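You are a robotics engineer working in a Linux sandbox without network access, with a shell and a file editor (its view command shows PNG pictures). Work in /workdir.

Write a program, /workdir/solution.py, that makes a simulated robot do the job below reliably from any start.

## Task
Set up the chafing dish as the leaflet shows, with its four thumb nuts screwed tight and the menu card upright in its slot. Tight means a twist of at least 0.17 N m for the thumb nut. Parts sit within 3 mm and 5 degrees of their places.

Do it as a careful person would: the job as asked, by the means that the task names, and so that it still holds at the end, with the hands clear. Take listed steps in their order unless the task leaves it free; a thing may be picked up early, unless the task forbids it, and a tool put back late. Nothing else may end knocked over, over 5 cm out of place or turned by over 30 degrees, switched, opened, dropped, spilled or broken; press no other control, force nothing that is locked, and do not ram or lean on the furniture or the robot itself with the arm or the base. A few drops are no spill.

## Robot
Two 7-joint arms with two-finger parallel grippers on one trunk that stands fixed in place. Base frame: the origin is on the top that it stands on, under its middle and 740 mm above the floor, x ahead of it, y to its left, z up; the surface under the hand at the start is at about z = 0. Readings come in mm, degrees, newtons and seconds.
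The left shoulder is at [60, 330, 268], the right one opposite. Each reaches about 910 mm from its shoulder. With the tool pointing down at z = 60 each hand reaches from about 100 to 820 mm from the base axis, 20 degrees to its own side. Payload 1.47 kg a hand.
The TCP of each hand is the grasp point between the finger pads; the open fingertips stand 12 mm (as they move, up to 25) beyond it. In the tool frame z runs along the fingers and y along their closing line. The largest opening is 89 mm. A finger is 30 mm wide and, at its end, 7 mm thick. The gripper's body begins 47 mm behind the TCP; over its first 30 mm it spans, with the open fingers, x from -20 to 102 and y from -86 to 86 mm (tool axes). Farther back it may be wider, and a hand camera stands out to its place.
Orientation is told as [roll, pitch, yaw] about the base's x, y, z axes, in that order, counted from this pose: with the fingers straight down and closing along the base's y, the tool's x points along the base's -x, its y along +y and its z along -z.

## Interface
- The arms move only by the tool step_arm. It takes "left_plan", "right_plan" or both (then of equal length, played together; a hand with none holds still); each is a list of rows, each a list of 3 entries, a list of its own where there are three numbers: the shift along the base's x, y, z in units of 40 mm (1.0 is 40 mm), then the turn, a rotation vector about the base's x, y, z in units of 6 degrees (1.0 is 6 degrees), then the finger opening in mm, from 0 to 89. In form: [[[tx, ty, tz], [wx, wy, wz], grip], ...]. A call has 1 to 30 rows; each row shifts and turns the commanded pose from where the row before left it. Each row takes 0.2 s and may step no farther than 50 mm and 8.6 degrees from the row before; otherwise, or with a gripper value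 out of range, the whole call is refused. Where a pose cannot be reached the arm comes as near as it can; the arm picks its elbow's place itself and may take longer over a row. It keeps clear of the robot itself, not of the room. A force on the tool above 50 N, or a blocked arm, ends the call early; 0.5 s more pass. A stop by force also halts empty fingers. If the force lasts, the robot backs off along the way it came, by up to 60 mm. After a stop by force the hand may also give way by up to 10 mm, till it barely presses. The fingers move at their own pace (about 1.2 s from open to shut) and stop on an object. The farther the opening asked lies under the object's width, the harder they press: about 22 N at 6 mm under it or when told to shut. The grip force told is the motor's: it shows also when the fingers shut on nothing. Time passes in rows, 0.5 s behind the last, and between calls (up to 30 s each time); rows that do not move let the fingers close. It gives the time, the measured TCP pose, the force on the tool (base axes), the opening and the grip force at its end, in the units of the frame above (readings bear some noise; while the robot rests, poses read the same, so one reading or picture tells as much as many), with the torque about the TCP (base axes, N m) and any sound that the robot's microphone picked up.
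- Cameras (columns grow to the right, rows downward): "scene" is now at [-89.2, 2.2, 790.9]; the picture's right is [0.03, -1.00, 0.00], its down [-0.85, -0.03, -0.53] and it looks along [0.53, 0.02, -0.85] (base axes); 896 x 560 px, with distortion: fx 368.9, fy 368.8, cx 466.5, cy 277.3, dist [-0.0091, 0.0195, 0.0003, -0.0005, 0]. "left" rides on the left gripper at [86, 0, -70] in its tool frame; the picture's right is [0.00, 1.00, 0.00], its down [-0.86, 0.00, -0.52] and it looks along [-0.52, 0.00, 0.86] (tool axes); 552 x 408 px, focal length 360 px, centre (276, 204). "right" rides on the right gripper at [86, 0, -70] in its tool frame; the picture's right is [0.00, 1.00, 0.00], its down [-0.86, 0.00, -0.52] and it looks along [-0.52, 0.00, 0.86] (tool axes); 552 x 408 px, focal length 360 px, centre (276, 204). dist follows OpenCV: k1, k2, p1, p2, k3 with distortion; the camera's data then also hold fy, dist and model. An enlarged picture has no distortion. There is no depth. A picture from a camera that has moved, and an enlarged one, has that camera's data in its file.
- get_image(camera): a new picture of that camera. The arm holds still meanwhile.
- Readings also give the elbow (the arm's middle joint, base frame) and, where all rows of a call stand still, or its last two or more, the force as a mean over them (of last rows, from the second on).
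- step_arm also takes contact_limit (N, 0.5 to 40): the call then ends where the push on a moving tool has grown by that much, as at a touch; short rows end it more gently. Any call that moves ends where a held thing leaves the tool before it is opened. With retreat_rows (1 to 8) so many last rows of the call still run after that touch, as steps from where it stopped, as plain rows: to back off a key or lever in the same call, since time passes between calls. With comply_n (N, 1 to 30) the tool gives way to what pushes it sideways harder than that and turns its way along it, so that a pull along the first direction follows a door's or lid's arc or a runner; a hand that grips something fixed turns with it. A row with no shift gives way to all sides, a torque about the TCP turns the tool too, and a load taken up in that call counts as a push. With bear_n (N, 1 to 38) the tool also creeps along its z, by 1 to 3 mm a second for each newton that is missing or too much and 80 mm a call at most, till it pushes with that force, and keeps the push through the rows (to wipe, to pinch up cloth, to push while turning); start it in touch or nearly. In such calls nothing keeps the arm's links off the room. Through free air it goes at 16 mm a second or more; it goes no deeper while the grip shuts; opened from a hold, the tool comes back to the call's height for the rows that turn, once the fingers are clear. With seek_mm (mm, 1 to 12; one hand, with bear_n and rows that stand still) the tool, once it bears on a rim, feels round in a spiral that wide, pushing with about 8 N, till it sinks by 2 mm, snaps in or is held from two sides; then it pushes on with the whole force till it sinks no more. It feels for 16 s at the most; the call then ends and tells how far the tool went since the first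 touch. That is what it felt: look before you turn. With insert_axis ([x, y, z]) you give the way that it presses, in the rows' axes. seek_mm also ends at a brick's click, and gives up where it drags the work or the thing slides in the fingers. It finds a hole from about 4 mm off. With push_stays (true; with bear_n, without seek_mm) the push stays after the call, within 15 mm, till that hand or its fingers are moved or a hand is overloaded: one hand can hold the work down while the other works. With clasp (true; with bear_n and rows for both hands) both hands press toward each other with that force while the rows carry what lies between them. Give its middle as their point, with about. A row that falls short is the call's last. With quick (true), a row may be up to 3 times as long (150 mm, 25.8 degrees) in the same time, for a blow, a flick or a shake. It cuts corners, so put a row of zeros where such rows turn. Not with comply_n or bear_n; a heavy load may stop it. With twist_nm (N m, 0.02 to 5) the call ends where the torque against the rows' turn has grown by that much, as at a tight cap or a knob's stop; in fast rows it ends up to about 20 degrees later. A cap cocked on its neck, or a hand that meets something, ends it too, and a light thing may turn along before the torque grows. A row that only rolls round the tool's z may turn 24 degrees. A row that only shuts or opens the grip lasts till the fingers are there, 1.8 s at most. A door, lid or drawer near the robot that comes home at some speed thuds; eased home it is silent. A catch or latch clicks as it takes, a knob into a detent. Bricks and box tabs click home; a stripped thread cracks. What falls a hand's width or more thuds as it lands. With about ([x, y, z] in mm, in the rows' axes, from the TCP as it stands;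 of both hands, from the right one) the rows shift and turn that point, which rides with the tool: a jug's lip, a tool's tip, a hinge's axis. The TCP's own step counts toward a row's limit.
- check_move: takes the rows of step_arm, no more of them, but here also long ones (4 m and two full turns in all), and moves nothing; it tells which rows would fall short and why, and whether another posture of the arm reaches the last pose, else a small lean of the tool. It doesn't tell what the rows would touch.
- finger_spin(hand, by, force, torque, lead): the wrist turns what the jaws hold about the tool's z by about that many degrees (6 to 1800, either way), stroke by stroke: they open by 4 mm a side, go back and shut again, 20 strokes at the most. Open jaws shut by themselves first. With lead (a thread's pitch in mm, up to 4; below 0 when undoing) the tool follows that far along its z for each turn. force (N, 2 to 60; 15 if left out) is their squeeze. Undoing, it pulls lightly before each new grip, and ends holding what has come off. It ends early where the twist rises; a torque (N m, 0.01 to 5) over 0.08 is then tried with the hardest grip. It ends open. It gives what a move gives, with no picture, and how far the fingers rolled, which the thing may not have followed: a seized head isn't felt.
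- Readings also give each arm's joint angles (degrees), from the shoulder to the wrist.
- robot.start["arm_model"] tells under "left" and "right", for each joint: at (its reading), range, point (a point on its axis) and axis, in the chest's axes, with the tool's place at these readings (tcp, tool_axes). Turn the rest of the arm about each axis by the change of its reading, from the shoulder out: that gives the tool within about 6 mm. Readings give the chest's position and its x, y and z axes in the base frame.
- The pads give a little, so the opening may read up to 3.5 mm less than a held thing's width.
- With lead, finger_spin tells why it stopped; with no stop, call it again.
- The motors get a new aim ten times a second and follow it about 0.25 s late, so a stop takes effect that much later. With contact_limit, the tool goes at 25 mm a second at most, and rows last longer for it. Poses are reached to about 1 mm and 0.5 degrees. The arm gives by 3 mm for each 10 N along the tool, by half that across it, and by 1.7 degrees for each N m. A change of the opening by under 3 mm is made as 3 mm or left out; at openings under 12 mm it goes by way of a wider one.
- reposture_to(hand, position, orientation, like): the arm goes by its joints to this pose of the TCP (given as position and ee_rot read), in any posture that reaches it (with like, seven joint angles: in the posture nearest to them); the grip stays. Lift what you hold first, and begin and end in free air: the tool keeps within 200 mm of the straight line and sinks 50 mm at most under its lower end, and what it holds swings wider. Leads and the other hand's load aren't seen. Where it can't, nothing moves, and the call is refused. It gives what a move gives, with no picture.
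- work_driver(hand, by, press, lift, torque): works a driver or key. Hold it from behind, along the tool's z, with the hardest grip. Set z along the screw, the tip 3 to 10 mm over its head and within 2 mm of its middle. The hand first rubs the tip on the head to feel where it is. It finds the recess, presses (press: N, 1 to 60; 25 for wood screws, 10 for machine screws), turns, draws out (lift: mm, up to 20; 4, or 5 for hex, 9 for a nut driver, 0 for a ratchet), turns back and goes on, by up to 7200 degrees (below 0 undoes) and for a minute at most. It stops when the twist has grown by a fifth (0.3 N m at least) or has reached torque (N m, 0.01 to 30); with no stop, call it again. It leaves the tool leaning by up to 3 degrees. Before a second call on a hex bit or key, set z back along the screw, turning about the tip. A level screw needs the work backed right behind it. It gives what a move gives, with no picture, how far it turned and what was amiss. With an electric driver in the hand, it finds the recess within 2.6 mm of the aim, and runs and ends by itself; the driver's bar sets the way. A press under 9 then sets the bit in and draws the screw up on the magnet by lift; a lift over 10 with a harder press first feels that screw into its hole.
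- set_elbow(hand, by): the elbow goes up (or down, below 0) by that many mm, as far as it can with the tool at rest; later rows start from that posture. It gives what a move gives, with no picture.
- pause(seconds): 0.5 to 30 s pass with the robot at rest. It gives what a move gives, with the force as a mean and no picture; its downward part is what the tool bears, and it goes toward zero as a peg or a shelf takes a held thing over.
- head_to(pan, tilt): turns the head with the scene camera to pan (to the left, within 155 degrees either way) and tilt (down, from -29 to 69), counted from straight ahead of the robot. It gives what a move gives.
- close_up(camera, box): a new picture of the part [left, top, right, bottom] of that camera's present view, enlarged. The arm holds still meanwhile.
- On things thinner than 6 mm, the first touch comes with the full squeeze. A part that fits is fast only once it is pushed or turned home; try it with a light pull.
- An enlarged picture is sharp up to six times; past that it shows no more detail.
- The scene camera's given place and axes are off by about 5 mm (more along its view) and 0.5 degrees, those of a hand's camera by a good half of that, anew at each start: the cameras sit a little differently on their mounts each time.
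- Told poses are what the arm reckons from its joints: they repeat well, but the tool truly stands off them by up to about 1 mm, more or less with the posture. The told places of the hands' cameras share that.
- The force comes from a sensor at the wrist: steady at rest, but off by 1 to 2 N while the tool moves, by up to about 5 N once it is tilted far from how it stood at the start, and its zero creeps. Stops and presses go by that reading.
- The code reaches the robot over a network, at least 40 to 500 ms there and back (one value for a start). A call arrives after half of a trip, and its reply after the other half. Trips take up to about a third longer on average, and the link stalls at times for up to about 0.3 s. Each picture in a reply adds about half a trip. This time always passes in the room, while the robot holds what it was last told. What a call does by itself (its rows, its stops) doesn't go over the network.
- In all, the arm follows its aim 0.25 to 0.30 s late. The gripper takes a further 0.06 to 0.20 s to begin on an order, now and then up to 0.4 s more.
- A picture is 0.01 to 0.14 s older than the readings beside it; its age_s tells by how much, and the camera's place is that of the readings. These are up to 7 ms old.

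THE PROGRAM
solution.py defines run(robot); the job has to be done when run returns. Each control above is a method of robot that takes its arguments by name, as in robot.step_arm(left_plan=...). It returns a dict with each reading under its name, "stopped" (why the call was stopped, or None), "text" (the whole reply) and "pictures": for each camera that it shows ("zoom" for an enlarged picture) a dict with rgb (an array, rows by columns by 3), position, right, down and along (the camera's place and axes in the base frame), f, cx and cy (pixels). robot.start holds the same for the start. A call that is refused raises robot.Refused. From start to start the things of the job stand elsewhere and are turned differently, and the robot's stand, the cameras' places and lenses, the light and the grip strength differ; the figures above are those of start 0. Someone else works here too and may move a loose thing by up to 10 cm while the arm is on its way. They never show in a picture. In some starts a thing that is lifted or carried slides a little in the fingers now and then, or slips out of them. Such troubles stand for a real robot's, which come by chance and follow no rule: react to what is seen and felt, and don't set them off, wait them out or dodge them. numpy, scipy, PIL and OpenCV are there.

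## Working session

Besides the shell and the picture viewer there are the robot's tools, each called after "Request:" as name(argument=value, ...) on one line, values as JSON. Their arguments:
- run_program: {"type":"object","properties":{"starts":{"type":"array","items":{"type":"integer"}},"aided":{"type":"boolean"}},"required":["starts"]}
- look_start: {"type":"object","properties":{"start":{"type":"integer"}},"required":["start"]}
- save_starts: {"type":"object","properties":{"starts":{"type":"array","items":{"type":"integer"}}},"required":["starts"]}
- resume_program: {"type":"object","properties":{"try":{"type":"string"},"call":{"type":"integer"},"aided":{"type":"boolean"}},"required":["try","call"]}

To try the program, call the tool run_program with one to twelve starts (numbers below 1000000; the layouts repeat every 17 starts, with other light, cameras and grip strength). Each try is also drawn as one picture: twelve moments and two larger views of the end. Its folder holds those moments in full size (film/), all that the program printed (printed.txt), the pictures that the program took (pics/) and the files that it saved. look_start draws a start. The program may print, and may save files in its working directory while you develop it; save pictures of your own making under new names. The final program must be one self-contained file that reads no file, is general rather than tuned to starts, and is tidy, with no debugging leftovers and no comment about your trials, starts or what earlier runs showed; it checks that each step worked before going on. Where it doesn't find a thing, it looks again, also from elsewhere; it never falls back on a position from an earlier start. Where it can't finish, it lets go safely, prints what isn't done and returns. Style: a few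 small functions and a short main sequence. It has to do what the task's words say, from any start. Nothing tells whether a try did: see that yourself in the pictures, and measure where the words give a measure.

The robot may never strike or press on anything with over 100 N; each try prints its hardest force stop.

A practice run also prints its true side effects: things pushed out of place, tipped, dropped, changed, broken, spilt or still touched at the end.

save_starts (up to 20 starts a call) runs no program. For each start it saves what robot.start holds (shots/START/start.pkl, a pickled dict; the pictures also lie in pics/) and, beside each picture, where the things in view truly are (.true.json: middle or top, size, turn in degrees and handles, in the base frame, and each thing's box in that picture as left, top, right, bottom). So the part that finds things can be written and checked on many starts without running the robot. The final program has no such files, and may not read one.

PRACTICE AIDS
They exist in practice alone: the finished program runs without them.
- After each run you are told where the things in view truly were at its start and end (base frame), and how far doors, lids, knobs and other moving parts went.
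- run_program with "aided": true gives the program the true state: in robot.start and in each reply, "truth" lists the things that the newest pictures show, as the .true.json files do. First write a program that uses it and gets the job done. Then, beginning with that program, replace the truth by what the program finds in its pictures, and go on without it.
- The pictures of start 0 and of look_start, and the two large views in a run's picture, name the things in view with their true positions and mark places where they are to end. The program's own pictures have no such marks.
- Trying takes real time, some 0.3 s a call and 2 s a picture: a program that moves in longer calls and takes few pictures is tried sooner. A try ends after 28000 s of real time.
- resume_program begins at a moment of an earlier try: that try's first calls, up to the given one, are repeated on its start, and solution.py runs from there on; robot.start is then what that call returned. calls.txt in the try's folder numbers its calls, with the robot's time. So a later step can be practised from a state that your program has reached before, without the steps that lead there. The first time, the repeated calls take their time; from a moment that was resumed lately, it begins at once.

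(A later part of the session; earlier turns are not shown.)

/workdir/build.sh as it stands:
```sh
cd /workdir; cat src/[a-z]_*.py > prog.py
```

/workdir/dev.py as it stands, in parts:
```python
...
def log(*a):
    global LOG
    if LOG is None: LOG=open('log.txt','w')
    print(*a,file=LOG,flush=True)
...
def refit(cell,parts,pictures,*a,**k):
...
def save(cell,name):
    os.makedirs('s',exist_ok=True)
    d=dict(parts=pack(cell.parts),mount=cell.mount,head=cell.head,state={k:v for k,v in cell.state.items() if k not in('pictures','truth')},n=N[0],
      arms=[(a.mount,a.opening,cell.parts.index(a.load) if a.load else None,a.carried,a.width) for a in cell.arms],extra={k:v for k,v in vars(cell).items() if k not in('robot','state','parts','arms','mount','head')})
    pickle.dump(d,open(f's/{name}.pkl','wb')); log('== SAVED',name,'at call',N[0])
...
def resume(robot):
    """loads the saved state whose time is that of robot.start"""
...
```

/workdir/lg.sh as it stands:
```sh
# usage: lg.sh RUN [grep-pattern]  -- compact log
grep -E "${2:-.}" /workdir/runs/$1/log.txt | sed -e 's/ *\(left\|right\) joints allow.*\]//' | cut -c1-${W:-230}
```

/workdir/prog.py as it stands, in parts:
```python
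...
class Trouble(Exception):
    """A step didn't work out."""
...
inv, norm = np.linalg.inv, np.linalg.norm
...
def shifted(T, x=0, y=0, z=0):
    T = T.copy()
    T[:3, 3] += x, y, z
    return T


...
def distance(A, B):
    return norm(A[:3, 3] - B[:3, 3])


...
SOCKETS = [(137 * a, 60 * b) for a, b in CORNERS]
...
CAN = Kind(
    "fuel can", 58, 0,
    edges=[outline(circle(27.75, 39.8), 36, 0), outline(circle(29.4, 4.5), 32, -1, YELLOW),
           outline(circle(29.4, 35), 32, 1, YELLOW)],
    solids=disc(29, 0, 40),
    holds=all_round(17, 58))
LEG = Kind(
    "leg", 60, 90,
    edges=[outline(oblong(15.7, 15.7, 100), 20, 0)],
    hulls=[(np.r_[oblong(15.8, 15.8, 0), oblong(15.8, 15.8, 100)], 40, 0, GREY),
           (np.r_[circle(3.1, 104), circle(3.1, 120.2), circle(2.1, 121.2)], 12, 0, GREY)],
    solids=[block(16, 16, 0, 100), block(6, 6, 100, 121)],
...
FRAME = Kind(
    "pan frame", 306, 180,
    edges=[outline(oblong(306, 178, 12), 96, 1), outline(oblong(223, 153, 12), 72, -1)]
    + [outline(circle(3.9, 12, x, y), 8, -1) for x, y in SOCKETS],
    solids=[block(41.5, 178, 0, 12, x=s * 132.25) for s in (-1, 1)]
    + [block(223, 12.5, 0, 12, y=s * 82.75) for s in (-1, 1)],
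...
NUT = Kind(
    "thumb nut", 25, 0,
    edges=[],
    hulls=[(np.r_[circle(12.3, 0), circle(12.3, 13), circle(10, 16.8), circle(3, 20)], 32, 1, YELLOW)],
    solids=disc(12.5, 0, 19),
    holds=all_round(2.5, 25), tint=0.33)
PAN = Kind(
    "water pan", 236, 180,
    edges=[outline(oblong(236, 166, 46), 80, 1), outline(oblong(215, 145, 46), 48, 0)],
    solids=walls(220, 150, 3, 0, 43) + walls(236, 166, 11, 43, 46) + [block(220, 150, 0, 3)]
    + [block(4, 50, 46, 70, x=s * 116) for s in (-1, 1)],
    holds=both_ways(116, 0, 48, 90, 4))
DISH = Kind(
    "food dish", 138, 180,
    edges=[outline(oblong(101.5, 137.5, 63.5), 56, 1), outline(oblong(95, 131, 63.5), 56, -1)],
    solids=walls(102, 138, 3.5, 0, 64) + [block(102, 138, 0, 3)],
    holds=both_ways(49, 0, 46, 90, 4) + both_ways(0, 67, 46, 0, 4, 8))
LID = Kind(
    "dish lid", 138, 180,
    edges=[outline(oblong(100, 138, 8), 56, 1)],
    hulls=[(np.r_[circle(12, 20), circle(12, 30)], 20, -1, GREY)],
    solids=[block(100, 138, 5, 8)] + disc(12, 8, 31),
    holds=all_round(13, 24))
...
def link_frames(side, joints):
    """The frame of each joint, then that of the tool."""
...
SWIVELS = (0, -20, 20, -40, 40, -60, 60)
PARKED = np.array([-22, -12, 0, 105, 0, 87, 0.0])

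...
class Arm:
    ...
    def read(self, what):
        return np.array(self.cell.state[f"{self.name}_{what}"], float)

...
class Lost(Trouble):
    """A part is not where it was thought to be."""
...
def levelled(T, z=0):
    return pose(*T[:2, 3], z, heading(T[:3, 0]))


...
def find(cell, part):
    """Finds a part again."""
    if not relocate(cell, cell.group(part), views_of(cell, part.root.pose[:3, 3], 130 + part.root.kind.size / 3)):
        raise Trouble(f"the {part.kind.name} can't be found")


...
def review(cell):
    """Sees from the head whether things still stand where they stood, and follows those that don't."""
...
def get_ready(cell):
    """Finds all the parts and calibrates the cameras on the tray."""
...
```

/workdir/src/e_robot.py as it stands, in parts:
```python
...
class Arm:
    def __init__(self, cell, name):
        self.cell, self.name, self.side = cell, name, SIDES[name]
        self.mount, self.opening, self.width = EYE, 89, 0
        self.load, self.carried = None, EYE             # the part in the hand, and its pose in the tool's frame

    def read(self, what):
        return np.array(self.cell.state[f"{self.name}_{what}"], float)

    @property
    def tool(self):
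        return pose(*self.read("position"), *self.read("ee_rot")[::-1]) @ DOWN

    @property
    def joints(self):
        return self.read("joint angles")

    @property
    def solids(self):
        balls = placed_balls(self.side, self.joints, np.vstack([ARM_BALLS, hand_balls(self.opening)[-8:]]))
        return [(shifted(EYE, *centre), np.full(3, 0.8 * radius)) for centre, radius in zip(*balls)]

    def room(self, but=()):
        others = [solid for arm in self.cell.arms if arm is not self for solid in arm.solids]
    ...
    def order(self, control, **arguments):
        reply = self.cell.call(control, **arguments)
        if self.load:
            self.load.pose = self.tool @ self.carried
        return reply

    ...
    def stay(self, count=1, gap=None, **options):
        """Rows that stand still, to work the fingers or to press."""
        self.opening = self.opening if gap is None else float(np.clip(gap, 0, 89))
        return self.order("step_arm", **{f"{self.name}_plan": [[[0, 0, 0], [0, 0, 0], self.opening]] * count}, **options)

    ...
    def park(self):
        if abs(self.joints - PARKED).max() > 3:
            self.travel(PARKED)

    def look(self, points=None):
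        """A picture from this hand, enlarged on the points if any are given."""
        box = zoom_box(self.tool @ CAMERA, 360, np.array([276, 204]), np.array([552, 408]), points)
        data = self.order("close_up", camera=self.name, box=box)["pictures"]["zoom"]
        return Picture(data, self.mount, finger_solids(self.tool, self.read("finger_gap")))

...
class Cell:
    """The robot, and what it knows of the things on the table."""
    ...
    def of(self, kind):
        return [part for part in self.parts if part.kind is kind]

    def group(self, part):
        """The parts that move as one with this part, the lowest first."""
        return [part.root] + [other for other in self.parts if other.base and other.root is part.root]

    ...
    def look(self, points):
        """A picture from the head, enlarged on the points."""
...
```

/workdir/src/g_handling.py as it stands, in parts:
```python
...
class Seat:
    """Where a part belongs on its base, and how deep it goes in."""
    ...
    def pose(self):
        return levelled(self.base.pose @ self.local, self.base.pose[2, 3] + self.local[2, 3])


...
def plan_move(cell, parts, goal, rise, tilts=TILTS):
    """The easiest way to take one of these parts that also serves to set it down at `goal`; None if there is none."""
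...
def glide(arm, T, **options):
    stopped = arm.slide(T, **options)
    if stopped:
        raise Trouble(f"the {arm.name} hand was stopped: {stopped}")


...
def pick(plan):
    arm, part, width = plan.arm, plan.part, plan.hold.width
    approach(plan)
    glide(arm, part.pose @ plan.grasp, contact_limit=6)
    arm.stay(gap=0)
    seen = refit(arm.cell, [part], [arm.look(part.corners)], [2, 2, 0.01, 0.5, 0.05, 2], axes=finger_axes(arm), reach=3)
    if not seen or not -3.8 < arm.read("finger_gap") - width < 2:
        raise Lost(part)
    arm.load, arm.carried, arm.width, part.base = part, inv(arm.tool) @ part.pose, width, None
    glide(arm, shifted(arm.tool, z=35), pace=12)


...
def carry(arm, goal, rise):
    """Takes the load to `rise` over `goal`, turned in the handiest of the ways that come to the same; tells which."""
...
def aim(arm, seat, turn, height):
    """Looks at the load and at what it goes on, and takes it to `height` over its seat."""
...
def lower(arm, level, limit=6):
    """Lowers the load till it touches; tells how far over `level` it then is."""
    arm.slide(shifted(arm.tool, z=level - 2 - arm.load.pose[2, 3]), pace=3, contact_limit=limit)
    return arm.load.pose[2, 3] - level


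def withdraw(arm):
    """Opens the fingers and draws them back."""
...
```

```bash
cd /workdir; python - <<'E'
s=open('src/e_robot.py').read()
s=s.replace("PARKED = np.array([-22, -12, 0, 105, 0, 87, 0.0])","PARKED = np.array([28, -16, -54, 105, -12, 85, 0.0])")
open('src/e_robot.py','w').write(s)
E
sh build.sh; python - <<'E'
from prog import *
np.set_printoptions(precision=2,suppress=True)
F=link_frames(1,PARKED); print(F[-1],F[3][:3,3])
F=link_frames(1,[-22, -12, 0, 105, 0, 87, 0.0]); print(F[-1],F[3][:3,3])
E
grep -h -i -E "left the|slip|thud" runs/01[4-7]*/log.txt | sed 's/.*gap/gap/' | cut -c1-200 | sort | uniq -c | sort -rn | head -12; cat runs/017_start5/printed.txt | head -20 | cut -c1-200; grep -h -A1 "g0" runs/016_start5/log.txt | grep -o "gap [0-9.]* [0-9.]*" | sort | uniq -c | sort -rn | head -30 | tr '\n' ';'
```

```text
[[   0.92   -0.4     0.    416.5 ]
 [  -0.4    -0.91    0.02 -573.71]
 [  -0.01   -0.02   -1.    354.4 ]
 [   0.      0.      0.      1.  ]] [  34.82 -391.49  558.16]
[[   0.93   -0.37    0.    442.48]
 [  -0.37   -0.93   -0.   -484.53]
 [   0.      0.     -1.    377.98]
 [   0.      0.      0.      1.  ]] [  51.13 -326.42  565.51]
      1 gap 7.9 2.3 right joints allow a turn about the tool's z of: [200.0, -200.0] stopped in row 12 (right hand): the held thing left the tool; the commanded pose is now the measured one
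      1 gap 5.6 22.2 left joints allow a turn about the tool's z of: [220.0, -170.0] stopped in row 4 (left hand): the held thing left the tool; the commanded pose is now the measured one
      1 gap 47.2 0.0 left joints allow a turn about the tool's z of: [180.0, -210.0] stopped in row 4 (left hand): the held thing left the tool; the commanded pose is now the measured one
      1 gap 41.2 0.0 left joints allow a turn about the tool's z of: [130.0, -250.0] heard: thud
      1 gap 4.3 1.2 left joints allow a turn about the tool's z of: [150.0, -240.0] stopped in row 5 (left hand): the held thing left the tool; the commanded pose is now the measured one
      1 gap 32.0 0.1 right joints allow a turn about the tool's z of: [200.0, -200.0] stopped in row 3 (right hand): the held thing left the tool; the commanded pose is now the measured one
      1 gap 3.3 1.7 left joints allow a turn about the tool's z of: [90.0, -290.0] stopped in row 5 (left hand): the held thing left the tool; the commanded pose is now the measured one
      1 gap 18.8 1.0 right joints allow a turn about the tool's z of: [300.0, -290.0] stopped in row 5 (right hand): the held thing left the tool; the commanded pose is now the measured one
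      1 gap 13.9 1.8 right joints allow a turn about the tool's z of: [200.0, -190.0] stopped in row 3 (right hand): the held thing left the tool; the commanded pose is now the measured one
      1 gap 1.7 1.3 right joints allow a turn about the tool's z of: [200.0, -190.0] stopped in row 2 (right hand): the held thing left the tool; the commanded pose is now the measured one
      1 gap 0.0 22.4 right joints allow a turn about the tool's z of: [200.0, -180.0] stopped in row 3 (right hand): the held thing left the tool; the commanded pose is now the measured one
      1 gap 0.0 22.3 left joints allow a turn about the tool's z of: [250.0, -160.0] stopped in row 5 (left hand): the held thing left the tool; the commanded pose is now the measured one
     13 gap 23.5 27.1;     11 gap 4.0 25.3;     10 gap 4.0 25.5;     10 gap 23.5 27.0;      9 gap 40.8 26.4;      9 gap 4.0 25.2;      8 gap 40.8 26.9;      8 gap 4.0 25.4;      7 gap 40.8 26.6;      7 gap 40.8 26.5;      7 gap 40.8 26.3;      7 gap 4.5 25.3;      6 gap 40.8 26.7;      6 gap 4.0 25.6;      6 gap 4.0 25.0;      6 gap 4.0 24.9;      6 gap 4.0 24.8;      6 gap 23.5 26.8;      6 gap 23.5 26.6;      5 gap 40.8 26.8;      5 gap 4.0 25.8;      5 gap 4.0 25.1;      5 gap 23.5 26.9;      4 gap 40.8 27.2;      4 gap 40.8 27.0;      4 gap 40.8 26.1;      4 gap 4.5 25.4;      4 gap 4.5 25.1;      4 gap 4.5 25.0;      3 gap 40.8 26.2;
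```

```bash
cd /workdir; sed -i 's/PARKED = np.array(\[28, -16, -54, 105, -12, 85, 0.0\])/PARKED = np.array([26, -16, -45, 105, -11, 85, 0.0])/' src/e_robot.py
python - <<'E'
s=open('src/e_robot.py').read()
s=s.replace('''    @property
    def solids(self):
        balls''','''    @property
    def grips(self):
        return abs(self.read("finger_gap") - self.width) < 2.5

    @property
    def solids(self):
        balls''')
open('src/e_robot.py','w').write(s)
s=open('src/g_handling.py').read()
s=s.replace('''    arm.stay(gap=0)
    seen =''','''    arm.stay(gap=0)
    arm.width = width
    seen =''').replace("if not seen or not -3.8 < arm.read(\"finger_gap\") - width < 2:","if not seen or not arm.grips:")
s=s.replace("arm.load, arm.carried, arm.width, part.base = part, inv(arm.tool) @ part.pose, width, None","arm.load, arm.carried, part.base = part, inv(arm.tool) @ part.pose, None")
open('src/g_handling.py','w').write(s)
E
cat > src/h_job.py <<'E'
# ---------------------------------------------------------------- the job

def steps(cell):
    """The seats of each of the leaflet's steps, in its order."""
    tray = cell.tray
    yield [Seat(CAN, tray, pose(x, 0, 12), 12) for x in (-55, 55)]
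    yield [Seat(LEG, tray, pose(x, y, 12), 22) for x, y in SOCKETS]
    yield [Seat(FRAME, tray, pose(z=112), 9)]
    yield [Seat(NUT, leg, pose(z=112), 9) for leg in cell.of(LEG)]
    yield [Seat(PAN, cell.of(FRAME)[0], pose(z=-31), 43)]
    yield [Seat(DISH, cell.of(PAN)[0], pose(x, 0, 3), 43) for x in (-53, 53)]
    yield [Seat(LID, dish, pose(z=59), 5) for dish in cell.of(DISH)]


def fetch(cell, seat):
    """Takes up a part for the seat; tells which arm has it."""
    loose = [part for part in cell.of(seat.kind) if part.root is not cell.tray]
    plan = plan_move(cell, loose, seat.pose, seat.depth + 60) if loose else None
    if not plan:
        raise Trouble(f"no {seat.kind.name} can be brought to its place")
    for arm in cell.arms:
        if arm is not plan.arm:
            arm.park()
    pick(plan)
    return plan.arm


def screw(arm):
    for _ in range(4):
        reply = arm.order("finger_spin", hand=arm.name, by=1800, force=15, torque=0.25, lead=1)
        if reply["stopped"] or "twist" in reply["text"]:
            return


def inspect(arm, seat, part, turn):
    """Sees that the part sits in its seat, and notes it as seated."""
    cell, stand, pictures = arm.cell, arm.cell.group(seat.base), [arm.look()]
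    if not refit(cell, stand, pictures, [3, 3, 0.01, 0.01, 0.01, 1], reach=4):
        raise Lost(stand[0])
    part.pose = seat.pose @ pose(yaw=turn)
    if not refit(cell, [part], pictures, [3, 3, 1, 0.5, 0.5, 3], reach=5):
        raise Lost(part)
    if distance(part.pose, seat.pose) > 2.6:
        raise Trouble(f"the {part.kind.name} sits badly")
    part.pose, part.base = levelled(part.pose, seat.pose[2, 3]), seat.base


def put(arm, seat):
    part, level = arm.load, seat.pose[2, 3]
    turn = carry(arm, seat.pose, seat.depth + 60)
    aim(arm, seat, turn, seat.depth + 18)
    aim(arm, seat, turn, seat.depth + 5)
    if lower(arm, level) > 2.5 and seat.kind is not NUT:
        arm.stay(10, bear_n=8, seek_mm=3, insert_axis=[0, 0, -1])
        if lower(arm, level) > 2.5:
            glide(arm, shifted(arm.tool, z=seat.depth + 10))
            raise Trouble(f"the {part.kind.name} doesn't go in")
    if seat.kind is NUT:
        screw(arm)
    withdraw(arm)
    inspect(arm, seat, part, turn)


def recover(cell, trouble):
    """Gets the hands clear and finds what was lost."""
    for arm in cell.arms:
        if arm.load and arm.grips:
            glide(arm, shifted(arm.tool, z=max(0, 230 - arm.tool[2, 3])))
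        elif abs(arm.joints - PARKED).max() > 3:
            trouble = Lost(arm.load) if arm.load else trouble
            withdraw(arm)
            arm.park()
    if isinstance(trouble, Lost):
        find(cell, trouble.part)


def fill(cell, seat):
    for _ in range(6):
        try:
            return put(next((arm for arm in cell.arms if arm.load), None) or fetch(cell, seat), seat)
        except Trouble as trouble:
            print(trouble)
            recover(cell, trouble)
    raise Trouble(f"the {seat.kind.name} couldn't be seated")


def run(robot):
    cell = Cell(robot)
    try:
        get_ready(cell)
        for seats in steps(cell):
            review(cell)
            for seat in sorted(seats, key=lambda seat: -norm(seat.pose[:2, 3])):
                fill(cell, seat)
    except Trouble as trouble:
        print(f"Not done: {trouble}")
E
cat >> dev.py <<'E'

def _print(*a): log('== PRINT',*a)
P.print=_print
def filled(cell,seat): return any(p.base is seat.base and P.distance(p.pose,seat.pose)<12 for p in cell.of(seat.kind))
def job(cell,until=None):
    for i,seats in enumerate(P.steps(cell)):
        todo=[s for s in seats if not filled(cell,s)]
        if not todo: continue
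        if not any(a.load for a in cell.arms): P.review(cell); save(cell,seats[0].kind.name.split()[-1])
        if seats[0].kind is until: return
        for seat in sorted(todo,key=lambda s:-P.norm(s.pose[:2,3])):
            P.fill(cell,seat); log('== DONE',seat.kind.name,'call',N[0],'t',cell.state['time'])
def full(until=None):
    @guard
    def run(robot):
        SAVE[0]='all'; cell=P.Cell(robot); P.get_ready(cell); job(cell,until)
    return run
def resumed(until=None):
    @guard
    def run(robot):
        SAVE[0]='all'; job(resume(robot),until)
    return run
E
cat > solution.py <<'E'
import sys; sys.path.insert(0,'/workdir')
import dev
run=dev.full()
E
sh build.sh; python -c "import dev"
```

```text
(no output)
```

Request:
run_program(starts=[0,1,3,9], aided=true)

```text
start 0: the program ran to its end; ended at 288 s after 169 calls; force stops 0; side effects: none; picture: runs/020_start0/film.png
truly, at the start (base frame, mm): burner tray middle [525.0, -119.0, 17.0], turned 138.0 degrees; square leg middle [771.0, -76.0, 66.0], turned 144.0 degrees; square leg middle [731.0, -46.0, 66.0], turned 144.0 degrees; square leg middle [690.0, -17.0, 66.0], turned 144.0 degrees; square leg middle [650.0, 12.0, 66.0], turned 144.0 degrees; fuel can middle [405.0, 251.0, 21.0], turned 129.0 degrees; fuel can middle [367.0, 343.0, 21.0], turned 127.0 degrees; pan frame middle [891.0, -307.0, 6.0], turned 139.0 degrees; water pan middle [684.0, -392.0, 35.0], turned 133.0 degrees; food dish middle [288.0, 21.0, 32.0], turned -149.0 degrees; dish lid middle [384.0, 120.0, 16.0], turned -129.0 degrees; food dish middle [148.0, 149.0, 32.0], turned -139.0 degrees; dish lid middle [268.0, 235.0, 16.0], turned -139.0 degrees; menu card middle [573.0, 68.0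, 33.0], turned 144.0 degrees; thumb nut middle [526.0, 179.0, 10.0], turned 131.0 degrees; thumb nut middle [485.0, 224.0, 10.0], turned 153.0 degrees
truly, at the end (base frame, mm): burner tray middle [525.0, -119.0, 17.0], turned 138.0 degrees; square leg middle [772.0, -76.0, 66.0], turned 144.0 degrees; square leg middle [731.0, -46.0, 66.0], turned 144.0 degrees; square leg middle [476.0, -269.0, 14.0], turned 118.0 degrees; square leg middle [660.0, -174.0, 73.0], turned 138.0 degrees; fuel can middle [559.0, -163.0, 33.0], turned 118.0 degrees; fuel can middle [477.0, -91.0, 33.0], turned 25.0 degrees; pan frame middle [891.0, -307.0, 6.0], turned 139.0 degrees; water pan middle [684.0, -392.0, 35.0], turned 133.0 degrees; food dish middle [288.0, 21.0, 32.0], turned -149.0 degrees; dish lid middle [384.0, 120.0, 16.0], turned -129.0 degrees; food dish middle [148.0, 149.0, 32.0], turned -139.0 degrees; dish lid middle [268.0, 235.0, 16.0], turned -139.0 degrees; menu card middle [573.0, 68.0, 33.0], turned 144.0 degrees; thumb nut middle [526.0, 179.0, 10.0], turned 131.0 degrees; thumb nut middle [485.0, 224.0, 10.0], turned 153.0 degrees
EXC Trouble("the leg can't be found")

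start 1: the program ran to its end; ended at 340 s after 233 calls; force stops 0; side effects: cd frame is still touched; picture: runs/020_start1/film.png
truly, at the start (base frame, mm): burner tray middle [567.0, 108.0, 17.0], turned 88.0 degrees; square leg middle [734.0, -37.0, 66.0], turned 95.0 degrees; square leg middle [730.0, 13.0, 66.0], turned 95.0 degrees; square leg middle [726.0, 63.0, 66.0], turned 95.0 degrees; square leg middle [722.0, 113.0, 66.0], turned 95.0 degrees; fuel can middle [759.0, 442.0, 21.0], turned 99.0 degrees; fuel can middle [720.0, 532.0, 21.0], turned 84.0 degrees; pan frame middle [691.0, -251.0, 6.0], turned 90.0 degrees; water pan middle [480.0, -203.0, 35.0], turned 89.0 degrees; food dish middle [474.0, 360.0, 32.0], turned -167.0 degrees; dish lid middle [606.0, 357.0, 16.0], turned -180.0 degrees; food dish middle [416.0, 528.0, 32.0], turned -175.0 degrees; dish lid middle [587.0, 540.0, 16.0], turned -169.0 degrees; menu card middle [714.0, 207.0, 33.0], turned 95.0 degrees; thumb nut middle [762.0, 309.0, 10.0], turned 80.0 degrees; thumb nut middle [687.0, 419.0, 10.0], turned 79.0 degrees
truly, at the end (base frame, mm): burner tray middle [564.0, 108.0, 17.0], turned 89.0 degrees; square leg middle [491.0, -28.0, 73.0], turned 89.0 degrees; square leg middle [496.0, 246.0, 73.0], turned 178.0 degrees; square leg middle [611.0, -30.0, 73.0], turned 89.0 degrees; square leg middle [616.0, 244.0, 73.0], turned 89.0 degrees; fuel can middle [552.0, 52.0, 33.0], turned 39.0 degrees; fuel can middle [555.0, 163.0, 33.0], turned 87.0 degrees; pan frame middle [555.0, 109.0, 208.0], turned 89.0 degrees; water pan middle [480.0, -203.0, 35.0], turned 89.0 degrees; food dish middle [474.0, 360.0, 32.0], turned -167.0 degrees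; dish lid middle [606.0, 357.0, 16.0], turned -180.0 degrees; food dish middle [416.0, 528.0, 32.0], turned -175.0 degrees; dish lid middle [587.0, 540.0, 16.0], turned -169.0 degrees; menu card middle [714.0, 207.0, 33.0], turned 95.0 degrees; thumb nut middle [762.0, 309.0, 10.0], turned 80.0 degrees; thumb nut middle [687.0, 419.0, 10.0], turned 79.0 degrees
EXC Trouble("the pan frame can't be found")

start 3: the program ran to its end; ended at 374 s after 221 calls; force stops 0; side effects: none; picture: runs/020_start3/film.png
truly, at the start (base frame, mm): burner tray middle [524.0, -118.0, 17.0], turned 132.0 degrees; square leg middle [739.0, -83.0, 66.0], turned 141.0 degrees; square leg middle [701.0, -52.0, 66.0], turned 141.0 degrees; square leg middle [662.0, -20.0, 66.0], turned 141.0 degrees; square leg middle [623.0, 11.0, 66.0], turned 141.0 degrees; fuel can middle [443.0, 268.0, 21.0], turned 149.0 degrees; fuel can middle [330.0, 352.0, 21.0], turned 117.0 degrees; pan frame middle [858.0, -268.0, 6.0], turned 139.0 degrees; water pan middle [692.0, -432.0, 35.0], turned 134.0 degrees; food dish middle [269.0, -11.0, 32.0], turned -120.0 degrees; dish lid middle [375.0, 93.0, 16.0], turned -138.0 degrees; food dish middle [144.0, 151.0, 32.0], turned -154.0 degrees; dish lid middle [272.0, 240.0, 16.0], turned -137.0 degrees; menu card middle [549.0, 71.0, 33.0], turned 141.0 degrees; thumb nut middle [551.0, 193.0, 10.0], turned 144.0 degrees; thumb nut middle [511.0, 217.0, 10.0], turned 124.0 degrees
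truly, at the end (base frame, mm): burner tray middle [524.0, -118.0, 17.0], turned 132.0 degrees; square leg middle [741.0, -83.0, 66.0], turned 124.0 degrees; square leg middle [652.0, -187.0, 73.0], turned 132.0 degrees; square leg middle [469.0, 16.0, 73.0], turned 132.0 degrees; square leg middle [563.0, -268.0, 73.0], turned 43.0 degrees; fuel can middle [553.0, -166.0, 33.0], turned 56.0 degrees; fuel can middle [479.0, -85.0, 33.0], turned 53.0 degrees; pan frame middle [858.0, -268.0, 6.0], turned 139.0 degrees; water pan middle [692.0, -432.0, 35.0], turned 134.0 degrees; food dish middle [269.0, -11.0, 32.0], turned -120.0 degrees; dish lid middle [375.0, 93.0, 16.0], turned -138.0 degrees; food dish middle [144.0, 151.0, 32.0], turned -154.0 degrees; dish lid middle [272.0, 240.0, 16.0], turned -137.0 degrees; menu card middle [549.0, 71.0, 33.0], turned 141.0 degrees; thumb nut middle [551.0, 193.0, 10.0], turned 144.0 degrees; thumb nut middle [511.0, 217.0, 10.0], turned 124.0 degrees
EXC Trouble("the leg couldn't be seated")

start 9: the program ran to its end; ended at 948 s after 357 calls; force stops 0; side effects: cd knob1 is still touched; picture: runs/020_start9/film.png
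truly, at the start (base frame, mm): burner tray middle [528.0, -102.0, 17.0], turned 128.0 degrees; square leg middle [759.0, -58.0, 66.0], turned 131.0 degrees; square leg middle [726.0, -20.0, 66.0], turned 131.0 degrees; square leg middle [694.0, 17.0, 66.0], turned 131.0 degrees; square leg middle [661.0, 55.0, 66.0], turned 131.0 degrees; fuel can middle [438.0, 278.0, 21.0], turned 126.0 degrees; fuel can middle [298.0, 343.0, 21.0], turned 174.0 degrees; pan frame middle [890.0, -272.0, 6.0], turned 138.0 degrees; water pan middle [714.0, -397.0, 35.0], turned 138.0 degrees; food dish middle [275.0, 17.0, 32.0], turned -133.0 degrees; dish lid middle [388.0, 115.0, 16.0], turned -135.0 degrees; food dish middle [95.0, 70.0, 32.0], turned -138.0 degrees; dish lid middle [225.0, 212.0, 16.0], turned -143.0 degrees; menu card middle [599.0, 127.0, 33.0], turned 131.0 degrees; thumb nut middle [527.0, 188.0, 10.0], turned 146.0 degrees; thumb nut middle [487.0, 232.0, 10.0], turned 157.0 degrees
truly, at the end (base frame, mm): burner tray middle [526.0, -101.0, 17.0], turned 128.0 degrees; square leg middle [386.0, -36.0, 73.0], turned -142.0 degrees; square leg middle [481.0, 38.0, 73.0], turned -145.0 degrees; square leg middle [554.0, -253.0, 73.0], turned 127.0 degrees; square leg middle [648.0, -180.0, 73.0], turned 127.0 degrees; fuel can middle [552.0, -151.0, 33.0], turned 42.0 degrees; fuel can middle [484.0, -64.0, 33.0], turned 104.0 degrees; pan frame middle [518.0, -108.0, 118.0], turned 128.0 degrees; water pan middle [714.0, -397.0, 35.0], turned 138.0 degrees; food dish middle [275.0, 17.0, 32.0], turned -133.0 degrees; dish lid middle [388.0, 115.0, 16.0], turned -135.0 degrees; food dish middle [95.0, 70.0, 32.0], turned -138.0 degrees; dish lid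 middle [225.0, 212.0, 16.0], turned -143.0 degrees; menu card middle [599.0, 127.0, 33.0], turned 131.0 degrees; thumb nut middle [481.0, 38.0, 134.0], turned 94.0 degrees; thumb nut middle [385.0, -39.0, 212.0], turned 165.0 degrees
EXC Trouble("the burner tray can't be found")
```

```bash
cd /workdir; for s in 0 1 3 9; do echo "--- $s"; W=170 sh lg.sh 020_start$s '^==|FAIL|stopped|thud'; done
```

```text
--- 0
== SAVED can at call 29
== PLAN fuel can right 9 [0, 0, 17, 210] tilt 0 [59. 47.  0. 62.  0. 70. 29.] 0.6
     t117.0/175 [558.9, -163.8, 65.2] [-0.2, 1.6, -161.8] F [-0.9, 0.2, -0.7] M [-0.09, 0.02, 0.0] gap 57.2 21.8 stopped in row 4 (right hand): the force on the tool chan
     t120.2/179 [557.7, -164.2, 53.3] [-0.2, 1.9, -161.8] F [-0.1, 0.2, 0.3] M [-0.02, 0.0, 0.0] gap 57.2 21.6 stopped in row 10 (right hand): it sank and bears again, or
== DONE fuel can call 62 t 126.2
== PLAN fuel can right 21 [0, 0, 17, 240] tilt 12 [66. 52.  0. 57. -1. 59.  7.] 1.9
     t162.8/226 [476.0, -89.0, 63.6] [-0.2, 11.8, 138.2] F [-1.5, 0.8, -0.5] M [-0.08, 0.07, -0.02] gap 57.6 22.0 stopped in row 5 (right hand): the force on the tool cha
     t166.0/230 [474.9, -90.0, 53.0] [0.0, 12.1, 138.5] F [0.5, 1.3, -0.2] M [-0.07, 0.02, -0.01] gap 57.6 20.9 stopped in row 10 (right hand): it sank and bears again, o
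== DONE fuel can call 94 t 171.8
== SAVED leg at call 97
== PLAN leg right 16 [0, 0, 79, 90] tilt 12 [ 29.  35.   0.  74.   6.  60. -28.] 0.6
== DONE leg call 123 t 209.2
== PLAN leg right 20 [0, 0, 79, 90] tilt 12 [ 25.  41.   0.  64.   7.  65. -32.] 0.6
     t242.3/323 [579.8, -264.6, 159.6] [0.0, 10.1, -132.5] F [0.1, 0.5, 0.8] M [-0.06, -0.02, -0.01] gap 5.2 21.2 stopped in row 3 (right hand): the force on the tool cha
     t261.1/356 [578.4, -266.5, 158.8] [-0.1, 10.0, -132.1] F [-1.3, 0.9, 3.1] M [-0.04, 0.08, -0.01] gap 5.2 21.1 stopped in row 3 (right hand): the force on the tool ch
== PRINT the leg doesn't go in
--- 1
   fit rack 6 FAIL q0.33 n391 (721.4 116.1 0.0|0.0 0.0 94.3) d [ 7.67 -5.81  0.  ] [-0.    0.    0.46]  0.1s
== SAVED can at call 29
== PLAN fuel can left 7 [0, 0, 17, 105] tilt 0 [-17.  52.   0.  54.  -0.  74. -92.] 0.4
     t105.1/166 [558.5, 164.5, 59.9] [0.2, 0.3, 103.8] F [-0.4, 0.4, -1.0] M [0.01, 0.01, -0.01] gap 57.5 26.9 stopped in row 4 (left hand): the force on the tool changed
     t124.2/193 [554.8, 164.9, 49.8] [-0.3, 0.8, 107.3] F [-0.7, 0.5, 0.7] M [0.01, -0.04, 0.01] gap 57.5 26.7 stopped in row 1 (left hand): the force on the tool changed
== DONE fuel can call 57 t 128.2
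== PLAN fuel can left 11 [0, 0, 17, 165] tilt 12 [-10.  44.   0.  70.   6.  55. -29.] 0.6
     t153.3/226 [552.7, 54.8, 52.7] [0.4, 11.4, 104.6] F [-0.5, 0.4, 0.6] M [-0.05, -0.04, 0.0] gap 57.1 27.2 stopped in row 7 (left hand): the force on the tool changed 
== DONE fuel can call 84 t 157.9
== SAVED leg at call 86
== PLAN leg left 11 [0, 0, 79, 90] tilt 12 [20. 38.  0. 69. -6. 62. 26.] 0.3
     t188.8/265 [614.5, 244.0, 138.8] [0.1, 12.2, 179.6] F [-0.6, 0.7, 0.0] M [0.07, 0.04, 0.0] gap 16.0 28.4 stopped in row 5 (left hand): the force on the tool changed 
     t192.6/271 [614.0, 244.3, 118.7] [0.3, 13.0, 179.4] F [-0.1, 0.3, 0.3] M [0.0, 0.02, 0.0] gap 16.0 28.3 stopped in row 10 (left hand): it sank and bears again, or is
== DONE leg call 118 t 197.6
== PLAN leg left 14 [0, 0, 79, 90] tilt 12 [24. 45.  0. 58. -6. 67. 30.] 0.2
== DONE leg call 148 t 227.5
== PLAN leg left 22 [0, 0, 79, 90] tilt 24 [ 29.  41.   0.  68. -17.  52.  41.] 0.1
== DONE leg call 170 t 253.1
== PLAN leg right 19 [0, 0, 79, 90] tilt 12 [25. 50.  0. 49. -4. 70. 22.] 0.1
     t285.0/377 [490.4, -26.8, 138.0] [0.6, 11.8, 179.0] F [0.0, -0.1, -1.2] M [0.02, 0.01, 0.01] gap 16.0 28.1 stopped in row 5 (right hand): the force on the tool chang
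     t296.2/396 [488.5, -30.1, 118.4] [-1.0, 12.8, 179.4] F [0.0, 0.3, -0.7] M [-0.07, -0.03, -0.02] gap 16.0 28.4 stopped in row 10 (right hand): it sank and bears again
== DONE leg call 204 t 301.5
== SAVED frame at call 207
== PLAN pan frame right 16 [-132.25, 0, 0.7, 90] tilt 0 [-5. 37.  0. 82. -0. 61. -5.] 0.0
   fit pan frame 1 FAIL q0.41 n228 (550.8 107.6 180.4|-0.0 0.8 90.0) d [-2.33  0.03  0.87] [-0.35  0.19  1.01] err[-4.2 -1.4  4.4] yaw1.0 tilt2 0.0s
== PRINT the pan frame is not where it should be
--- 3
== SAVED can at call 28
== PLAN fuel can left 11 [0, 0, 17, 255] tilt 12 [ 15.  -9.   0. 142. -16.  48. 101.] 2.1
== DONE fuel can call 56 t 113.3
== PLAN fuel can left 4 [0, 0, 17, 105] tilt 0 [ -4. -35.   0. 163.   0.  51. -79.] 0.2
     t137.4/202 [480.1, -84.4, 49.5] [-0.1, 0.3, 41.4] F [-0.8, 0.4, 0.4] M [-0.02, -0.08, 0.01] gap 57.5 27.8 stopped in row 7 (left hand): the force on the tool changed
== DONE fuel can call 77 t 141.6
== SAVED leg at call 79
== PLAN leg left 25 [0, 0, 79, 0] tilt 24 [ 30.  39.   0.  72.   5.  45. -12.] 1.3
== DONE leg call 107 t 180.6
== PLAN leg left 25 [0, 0, 79, 90] tilt 24 [ 38.  36.   0.  73. -25.  73.  97.] 0.7
     t209.4/284 [558.8, -264.5, 139.1] [-0.3, 24.0, 131.6] F [-0.3, 0.4, -0.3] M [-0.01, -0.06, 0.01] gap 16.0 28.1 stopped in row 6 (left hand): the force on the tool ch
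== DONE leg call 136 t 233.9
== PLAN leg left 11 [0, 0, 79, 0] tilt 12 [ 30.  37.   0.  71.   2.  60. -10.] 0.3
     t261.3/354 [467.9, 18.0, 137.6] [0.4, 11.5, 131.3] F [-1.0, 0.8, 0.4] M [0.0, 0.0, 0.0] gap 16.0 27.9 stopped in row 5 (left hand): the force on the tool changed by 
== DONE leg call 167 t 285.8
== PLAN leg left 32 [0, 0, 79, 0] tilt 24 [ 31.  56.   0.  44.   4.  56. -10.] 0.4
     t299.2/407 [734.8, -79.6, 148.0] [-0.1, 23.7, 141.4] F [-0.1, 0.5, 1.7] M [-0.06, -0.01, -0.01] gap 0.0 17.7 stopped in row 3 (left hand): the held thing left the to
== PRINT the left hand was stopped: stopped in row 3 (left hand): the held thing left the tool; the commanded pose is now the measured one
== PLAN leg left 25 [0, 0, 79, 0] tilt 24 [ 30.  44.   0.  58.  13.  57. -33.] 0.3
   fit leg 1 FAIL q0.20 n72 (697.8 -78.6 40.8|-0.3 -0.1 114.3) d [ 0.65  0.37 -0.  ] [ 0.    0.   -8.22] err[-43.4   4.1  35.3] yaw-9.7 tilt0 0.0s
== PRINT the leg is not where it should be
== PLAN leg right 26 [0, 0, 79, 90] tilt 12 [ 35.  35. -20.  71.  11.  64.  -1.] 0.3
   fit leg 1 FAIL q0.18 n70 (697.0 -82.3 40.8|-0.1 0.3 130.2) d [ 0.3  -2.15  0.  ] [ 0.   -0.   23.44] err[-44.3   0.9  35.3] yaw6.2 tilt0 0.0s
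== PRINT the leg is not where it should be
== PLAN leg left 25 [0, 0, 79, 0] tilt 24 [ 30.  44.   0.  58.  13.  57. -32.] 0.4
   fit leg 1 FAIL q0.20 n72 (699.3 -80.5 40.8|0.3 0.1 114.5) d [ 2.06 -1.13 -0.  ] [-0.    0.   -8.98] err[-41.5   2.7  35.3] yaw-9.5 tilt0 0.0s
== PRINT the leg is not where it should be
== PLAN leg left 25 [0, 0, 79, 0] tilt 24 [ 30.  44.   0.  57.  12.  58. -31.] 0.4
   fit leg 1 FAIL q0.16 n70 (695.1 -76.1 40.8|0.1 -0.3 113.4) d [-1.66  3.08  0.  ] [  0.    -0.   -10.82] err[-45.7   6.7  35.3] yaw-10.6 tilt0 0.0s
== PRINT the leg is not where it should be
== PLAN leg right 26 [0, 0, 79, 90] tilt 12 [ 35.  34. -20.  72.  12.  64.  -2.] 0.4
   fit leg 1 FAIL q0.08 n70 (698.2 -83.4 40.8|-0.3 -0.1 127.6) d [ 1.97 -3.56 -0.  ] [ 0.    0.   19.74] err[-43.   -0.7  35.3] yaw3.6 tilt0 0.0s
== PRINT the leg is not where it should be
--- 9
== SAVED can at call 28
== PLAN fuel can left 8 [0, 0, 17, 195] tilt 0 [  7.  -9.   0. 143.  -0.  46.  22.] 0.6
     t94.8/155 [551.9, -150.6, 63.5] [-1.7, 0.5, 113.3] F [-0.4, 1.0, -0.8] M [-0.04, 0.05, 0.0] gap 57.4 27.4 stopped in row 5 (left hand): the force on the tool changed
     t114.2/184 [550.1, -148.8, 52.2] [-1.7, 1.3, 112.9] F [0.2, 0.5, 0.4] M [-0.05, 0.07, 0.0] gap 57.4 27.2 stopped in row 1 (left hand): the force on the tool changed 
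== DONE fuel can call 53 t 118.5
== PLAN fuel can left 11 [0, 0, 17, 240] tilt 12 [-12. -34.   0. 162.  10.  61.  43.] 1.1
   fit fuel can 1 FAIL q0.04 n52 (286.5 324.6 0.0|0.0 -0.0 -0.0) d [-12.17 -18.08   0.  ] [0. 0. 0.] err[-33.5  59.6  -1. ] yaw-0.0 tilt0 0.0s
== PRINT the fuel can is not where it should be
== PLAN fuel can right 1 [0, 0, 17, 165] tilt 0 [66. 41.  0. 73.  0. 66. 81.] 0.3
== DONE fuel can call 89 t 161.1
== SAVED leg at call 91
== PLAN leg right 12 [0, 0, 79, 90] tilt 12 [32. 43.  0. 61.  2. 64. -9.] 0.3
     t187.0/264 [647.6, -179.0, 137.8] [0.1, 12.0, -142.7] F [0.0, -0.3, -0.4] M [-0.01, -0.05, -0.02] gap 16.0 27.4 stopped in row 6 (right hand): the force on the tool 
== DONE leg call 115 t 212.2
== PLAN leg right 18 [0, 0, 79, 90] tilt 12 [ 28.  46.   0.  56.   3.  66. -14.] 0.2
     t236.5/333 [551.5, -252.9, 137.2] [0.0, 12.0, -142.4] F [0.1, -0.3, 0.0] M [-0.08, -0.08, -0.03] gap 16.0 28.0 stopped in row 5 (right hand): the force on the tool c
     t239.7/338 [552.7, -253.1, 117.2] [-0.2, 11.5, -142.4] F [-0.1, -0.2, 0.3] M [0.0, -0.07, -0.02] gap 16.0 28.1 stopped in row 10 (right hand): it sank and bears agai
== DONE leg call 143 t 246.1
== PLAN leg right 21 [0, 0, 79, 90] tilt 24 [ 23.  38.   0.  75.  10.  45. -23.] 0.3
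== DONE leg call 169 t 274.7
== PLAN leg right 24 [0, 0, 79, 90] tilt 24 [ 19.  42.   0.  67.  11.  49. -27.] 0.1
== DONE leg call 199 t 307.3
== SAVED frame at call 201
== PLAN pan frame right 56 [132.25, 0, 0.7, 90] tilt 24 [  7.  49.   0.  68.  22.  47. -54.] 0.2
== DONE pan frame call 237 t 351.8
== SAVED nut at call 239
== PLAN thumb nut right 1 [0, 0, 2.5, 180] tilt 0 [48. 39.  0. 79. -0. 63. 48.] 0.8
     t382.4/516 [648.6, -179.6, 156.2] [-0.1, -0.1, 171.9] F [-0.2, 0.1, 0.4] M [-0.05, -0.04, 0.01] gap 23.6 27.7 stopped in row 5 (right hand): the force on the tool ch
     t539.7/739 [647.9, -179.5, 152.2] [-0.7, 0.9, 158.4] F [-0.1, -0.3, -0.1] M [0.0, -0.03, 0.01] gap 36.1 0.1 fingers rolled: 205.0 strokes: 4 stopped: the twist at th
== DONE thumb nut call 272 t 544.0
== PLAN thumb nut right 1 [0, 0, 2.5, 210] tilt 0 [57. 42.  0. 73.  0. 65. 27.] 0.8
     t568.4/773 [553.9, -253.0, 158.0] [-0.3, -0.2, 142.2] F [0.4, -0.1, 0.4] M [-0.06, -0.05, 0.0] gap 23.6 28.3 stopped in row 5 (right hand): the force on the tool cha
     t726.6/1036 [552.2, -252.3, 151.9] [0.2, 0.6, 175.9] F [-0.2, -0.2, 0.0] M [-0.01, -0.04, 0.0] gap 35.7 0.1 fingers rolled: 262.0 strokes: 4 stopped: the twist at th
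== DONE thumb nut call 301 t 730.7
== PLAN thumb nut left 0 [0, 0, 2.5, 165] tilt 0 [ 16.  11.   0. 121.  -0.  48.   1.] 0.7
     t756.1/1070 [481.4, 36.3, 156.9] [0.1, 0.1, 127.6] F [0.9, -0.7, 0.8] M [0.04, -0.01, 0.0] gap 23.6 28.5 stopped in row 6 (left hand): the force on the tool changed 
     t912.6/1308 [480.8, 37.8, 149.4] [0.3, 0.1, 115.3] F [0.1, -0.3, 0.3] M [0.05, 0.02, 0.0] gap 35.7 0.1 fingers rolled: 185.0 strokes: 4 stopped: the twist at the wri
== DONE thumb nut call 332 t 916.8
== PLAN thumb nut left 1 [0, 0, 2.5, 180] tilt 0 [ 12.   3.   0. 132.  -0.  46.  12.] 0.4
   fit burner tray 11 FAIL q0.42 n97 (516.6 -108.5 -0.0|-0.0 0.0 128.7) d [0.34 0.52 0.  ] [0.   0.   0.45] err[-0.9 -0.6 -0. ] yaw0.7 tilt0 0.1s
== PRINT the burner tray is not where it should be
```

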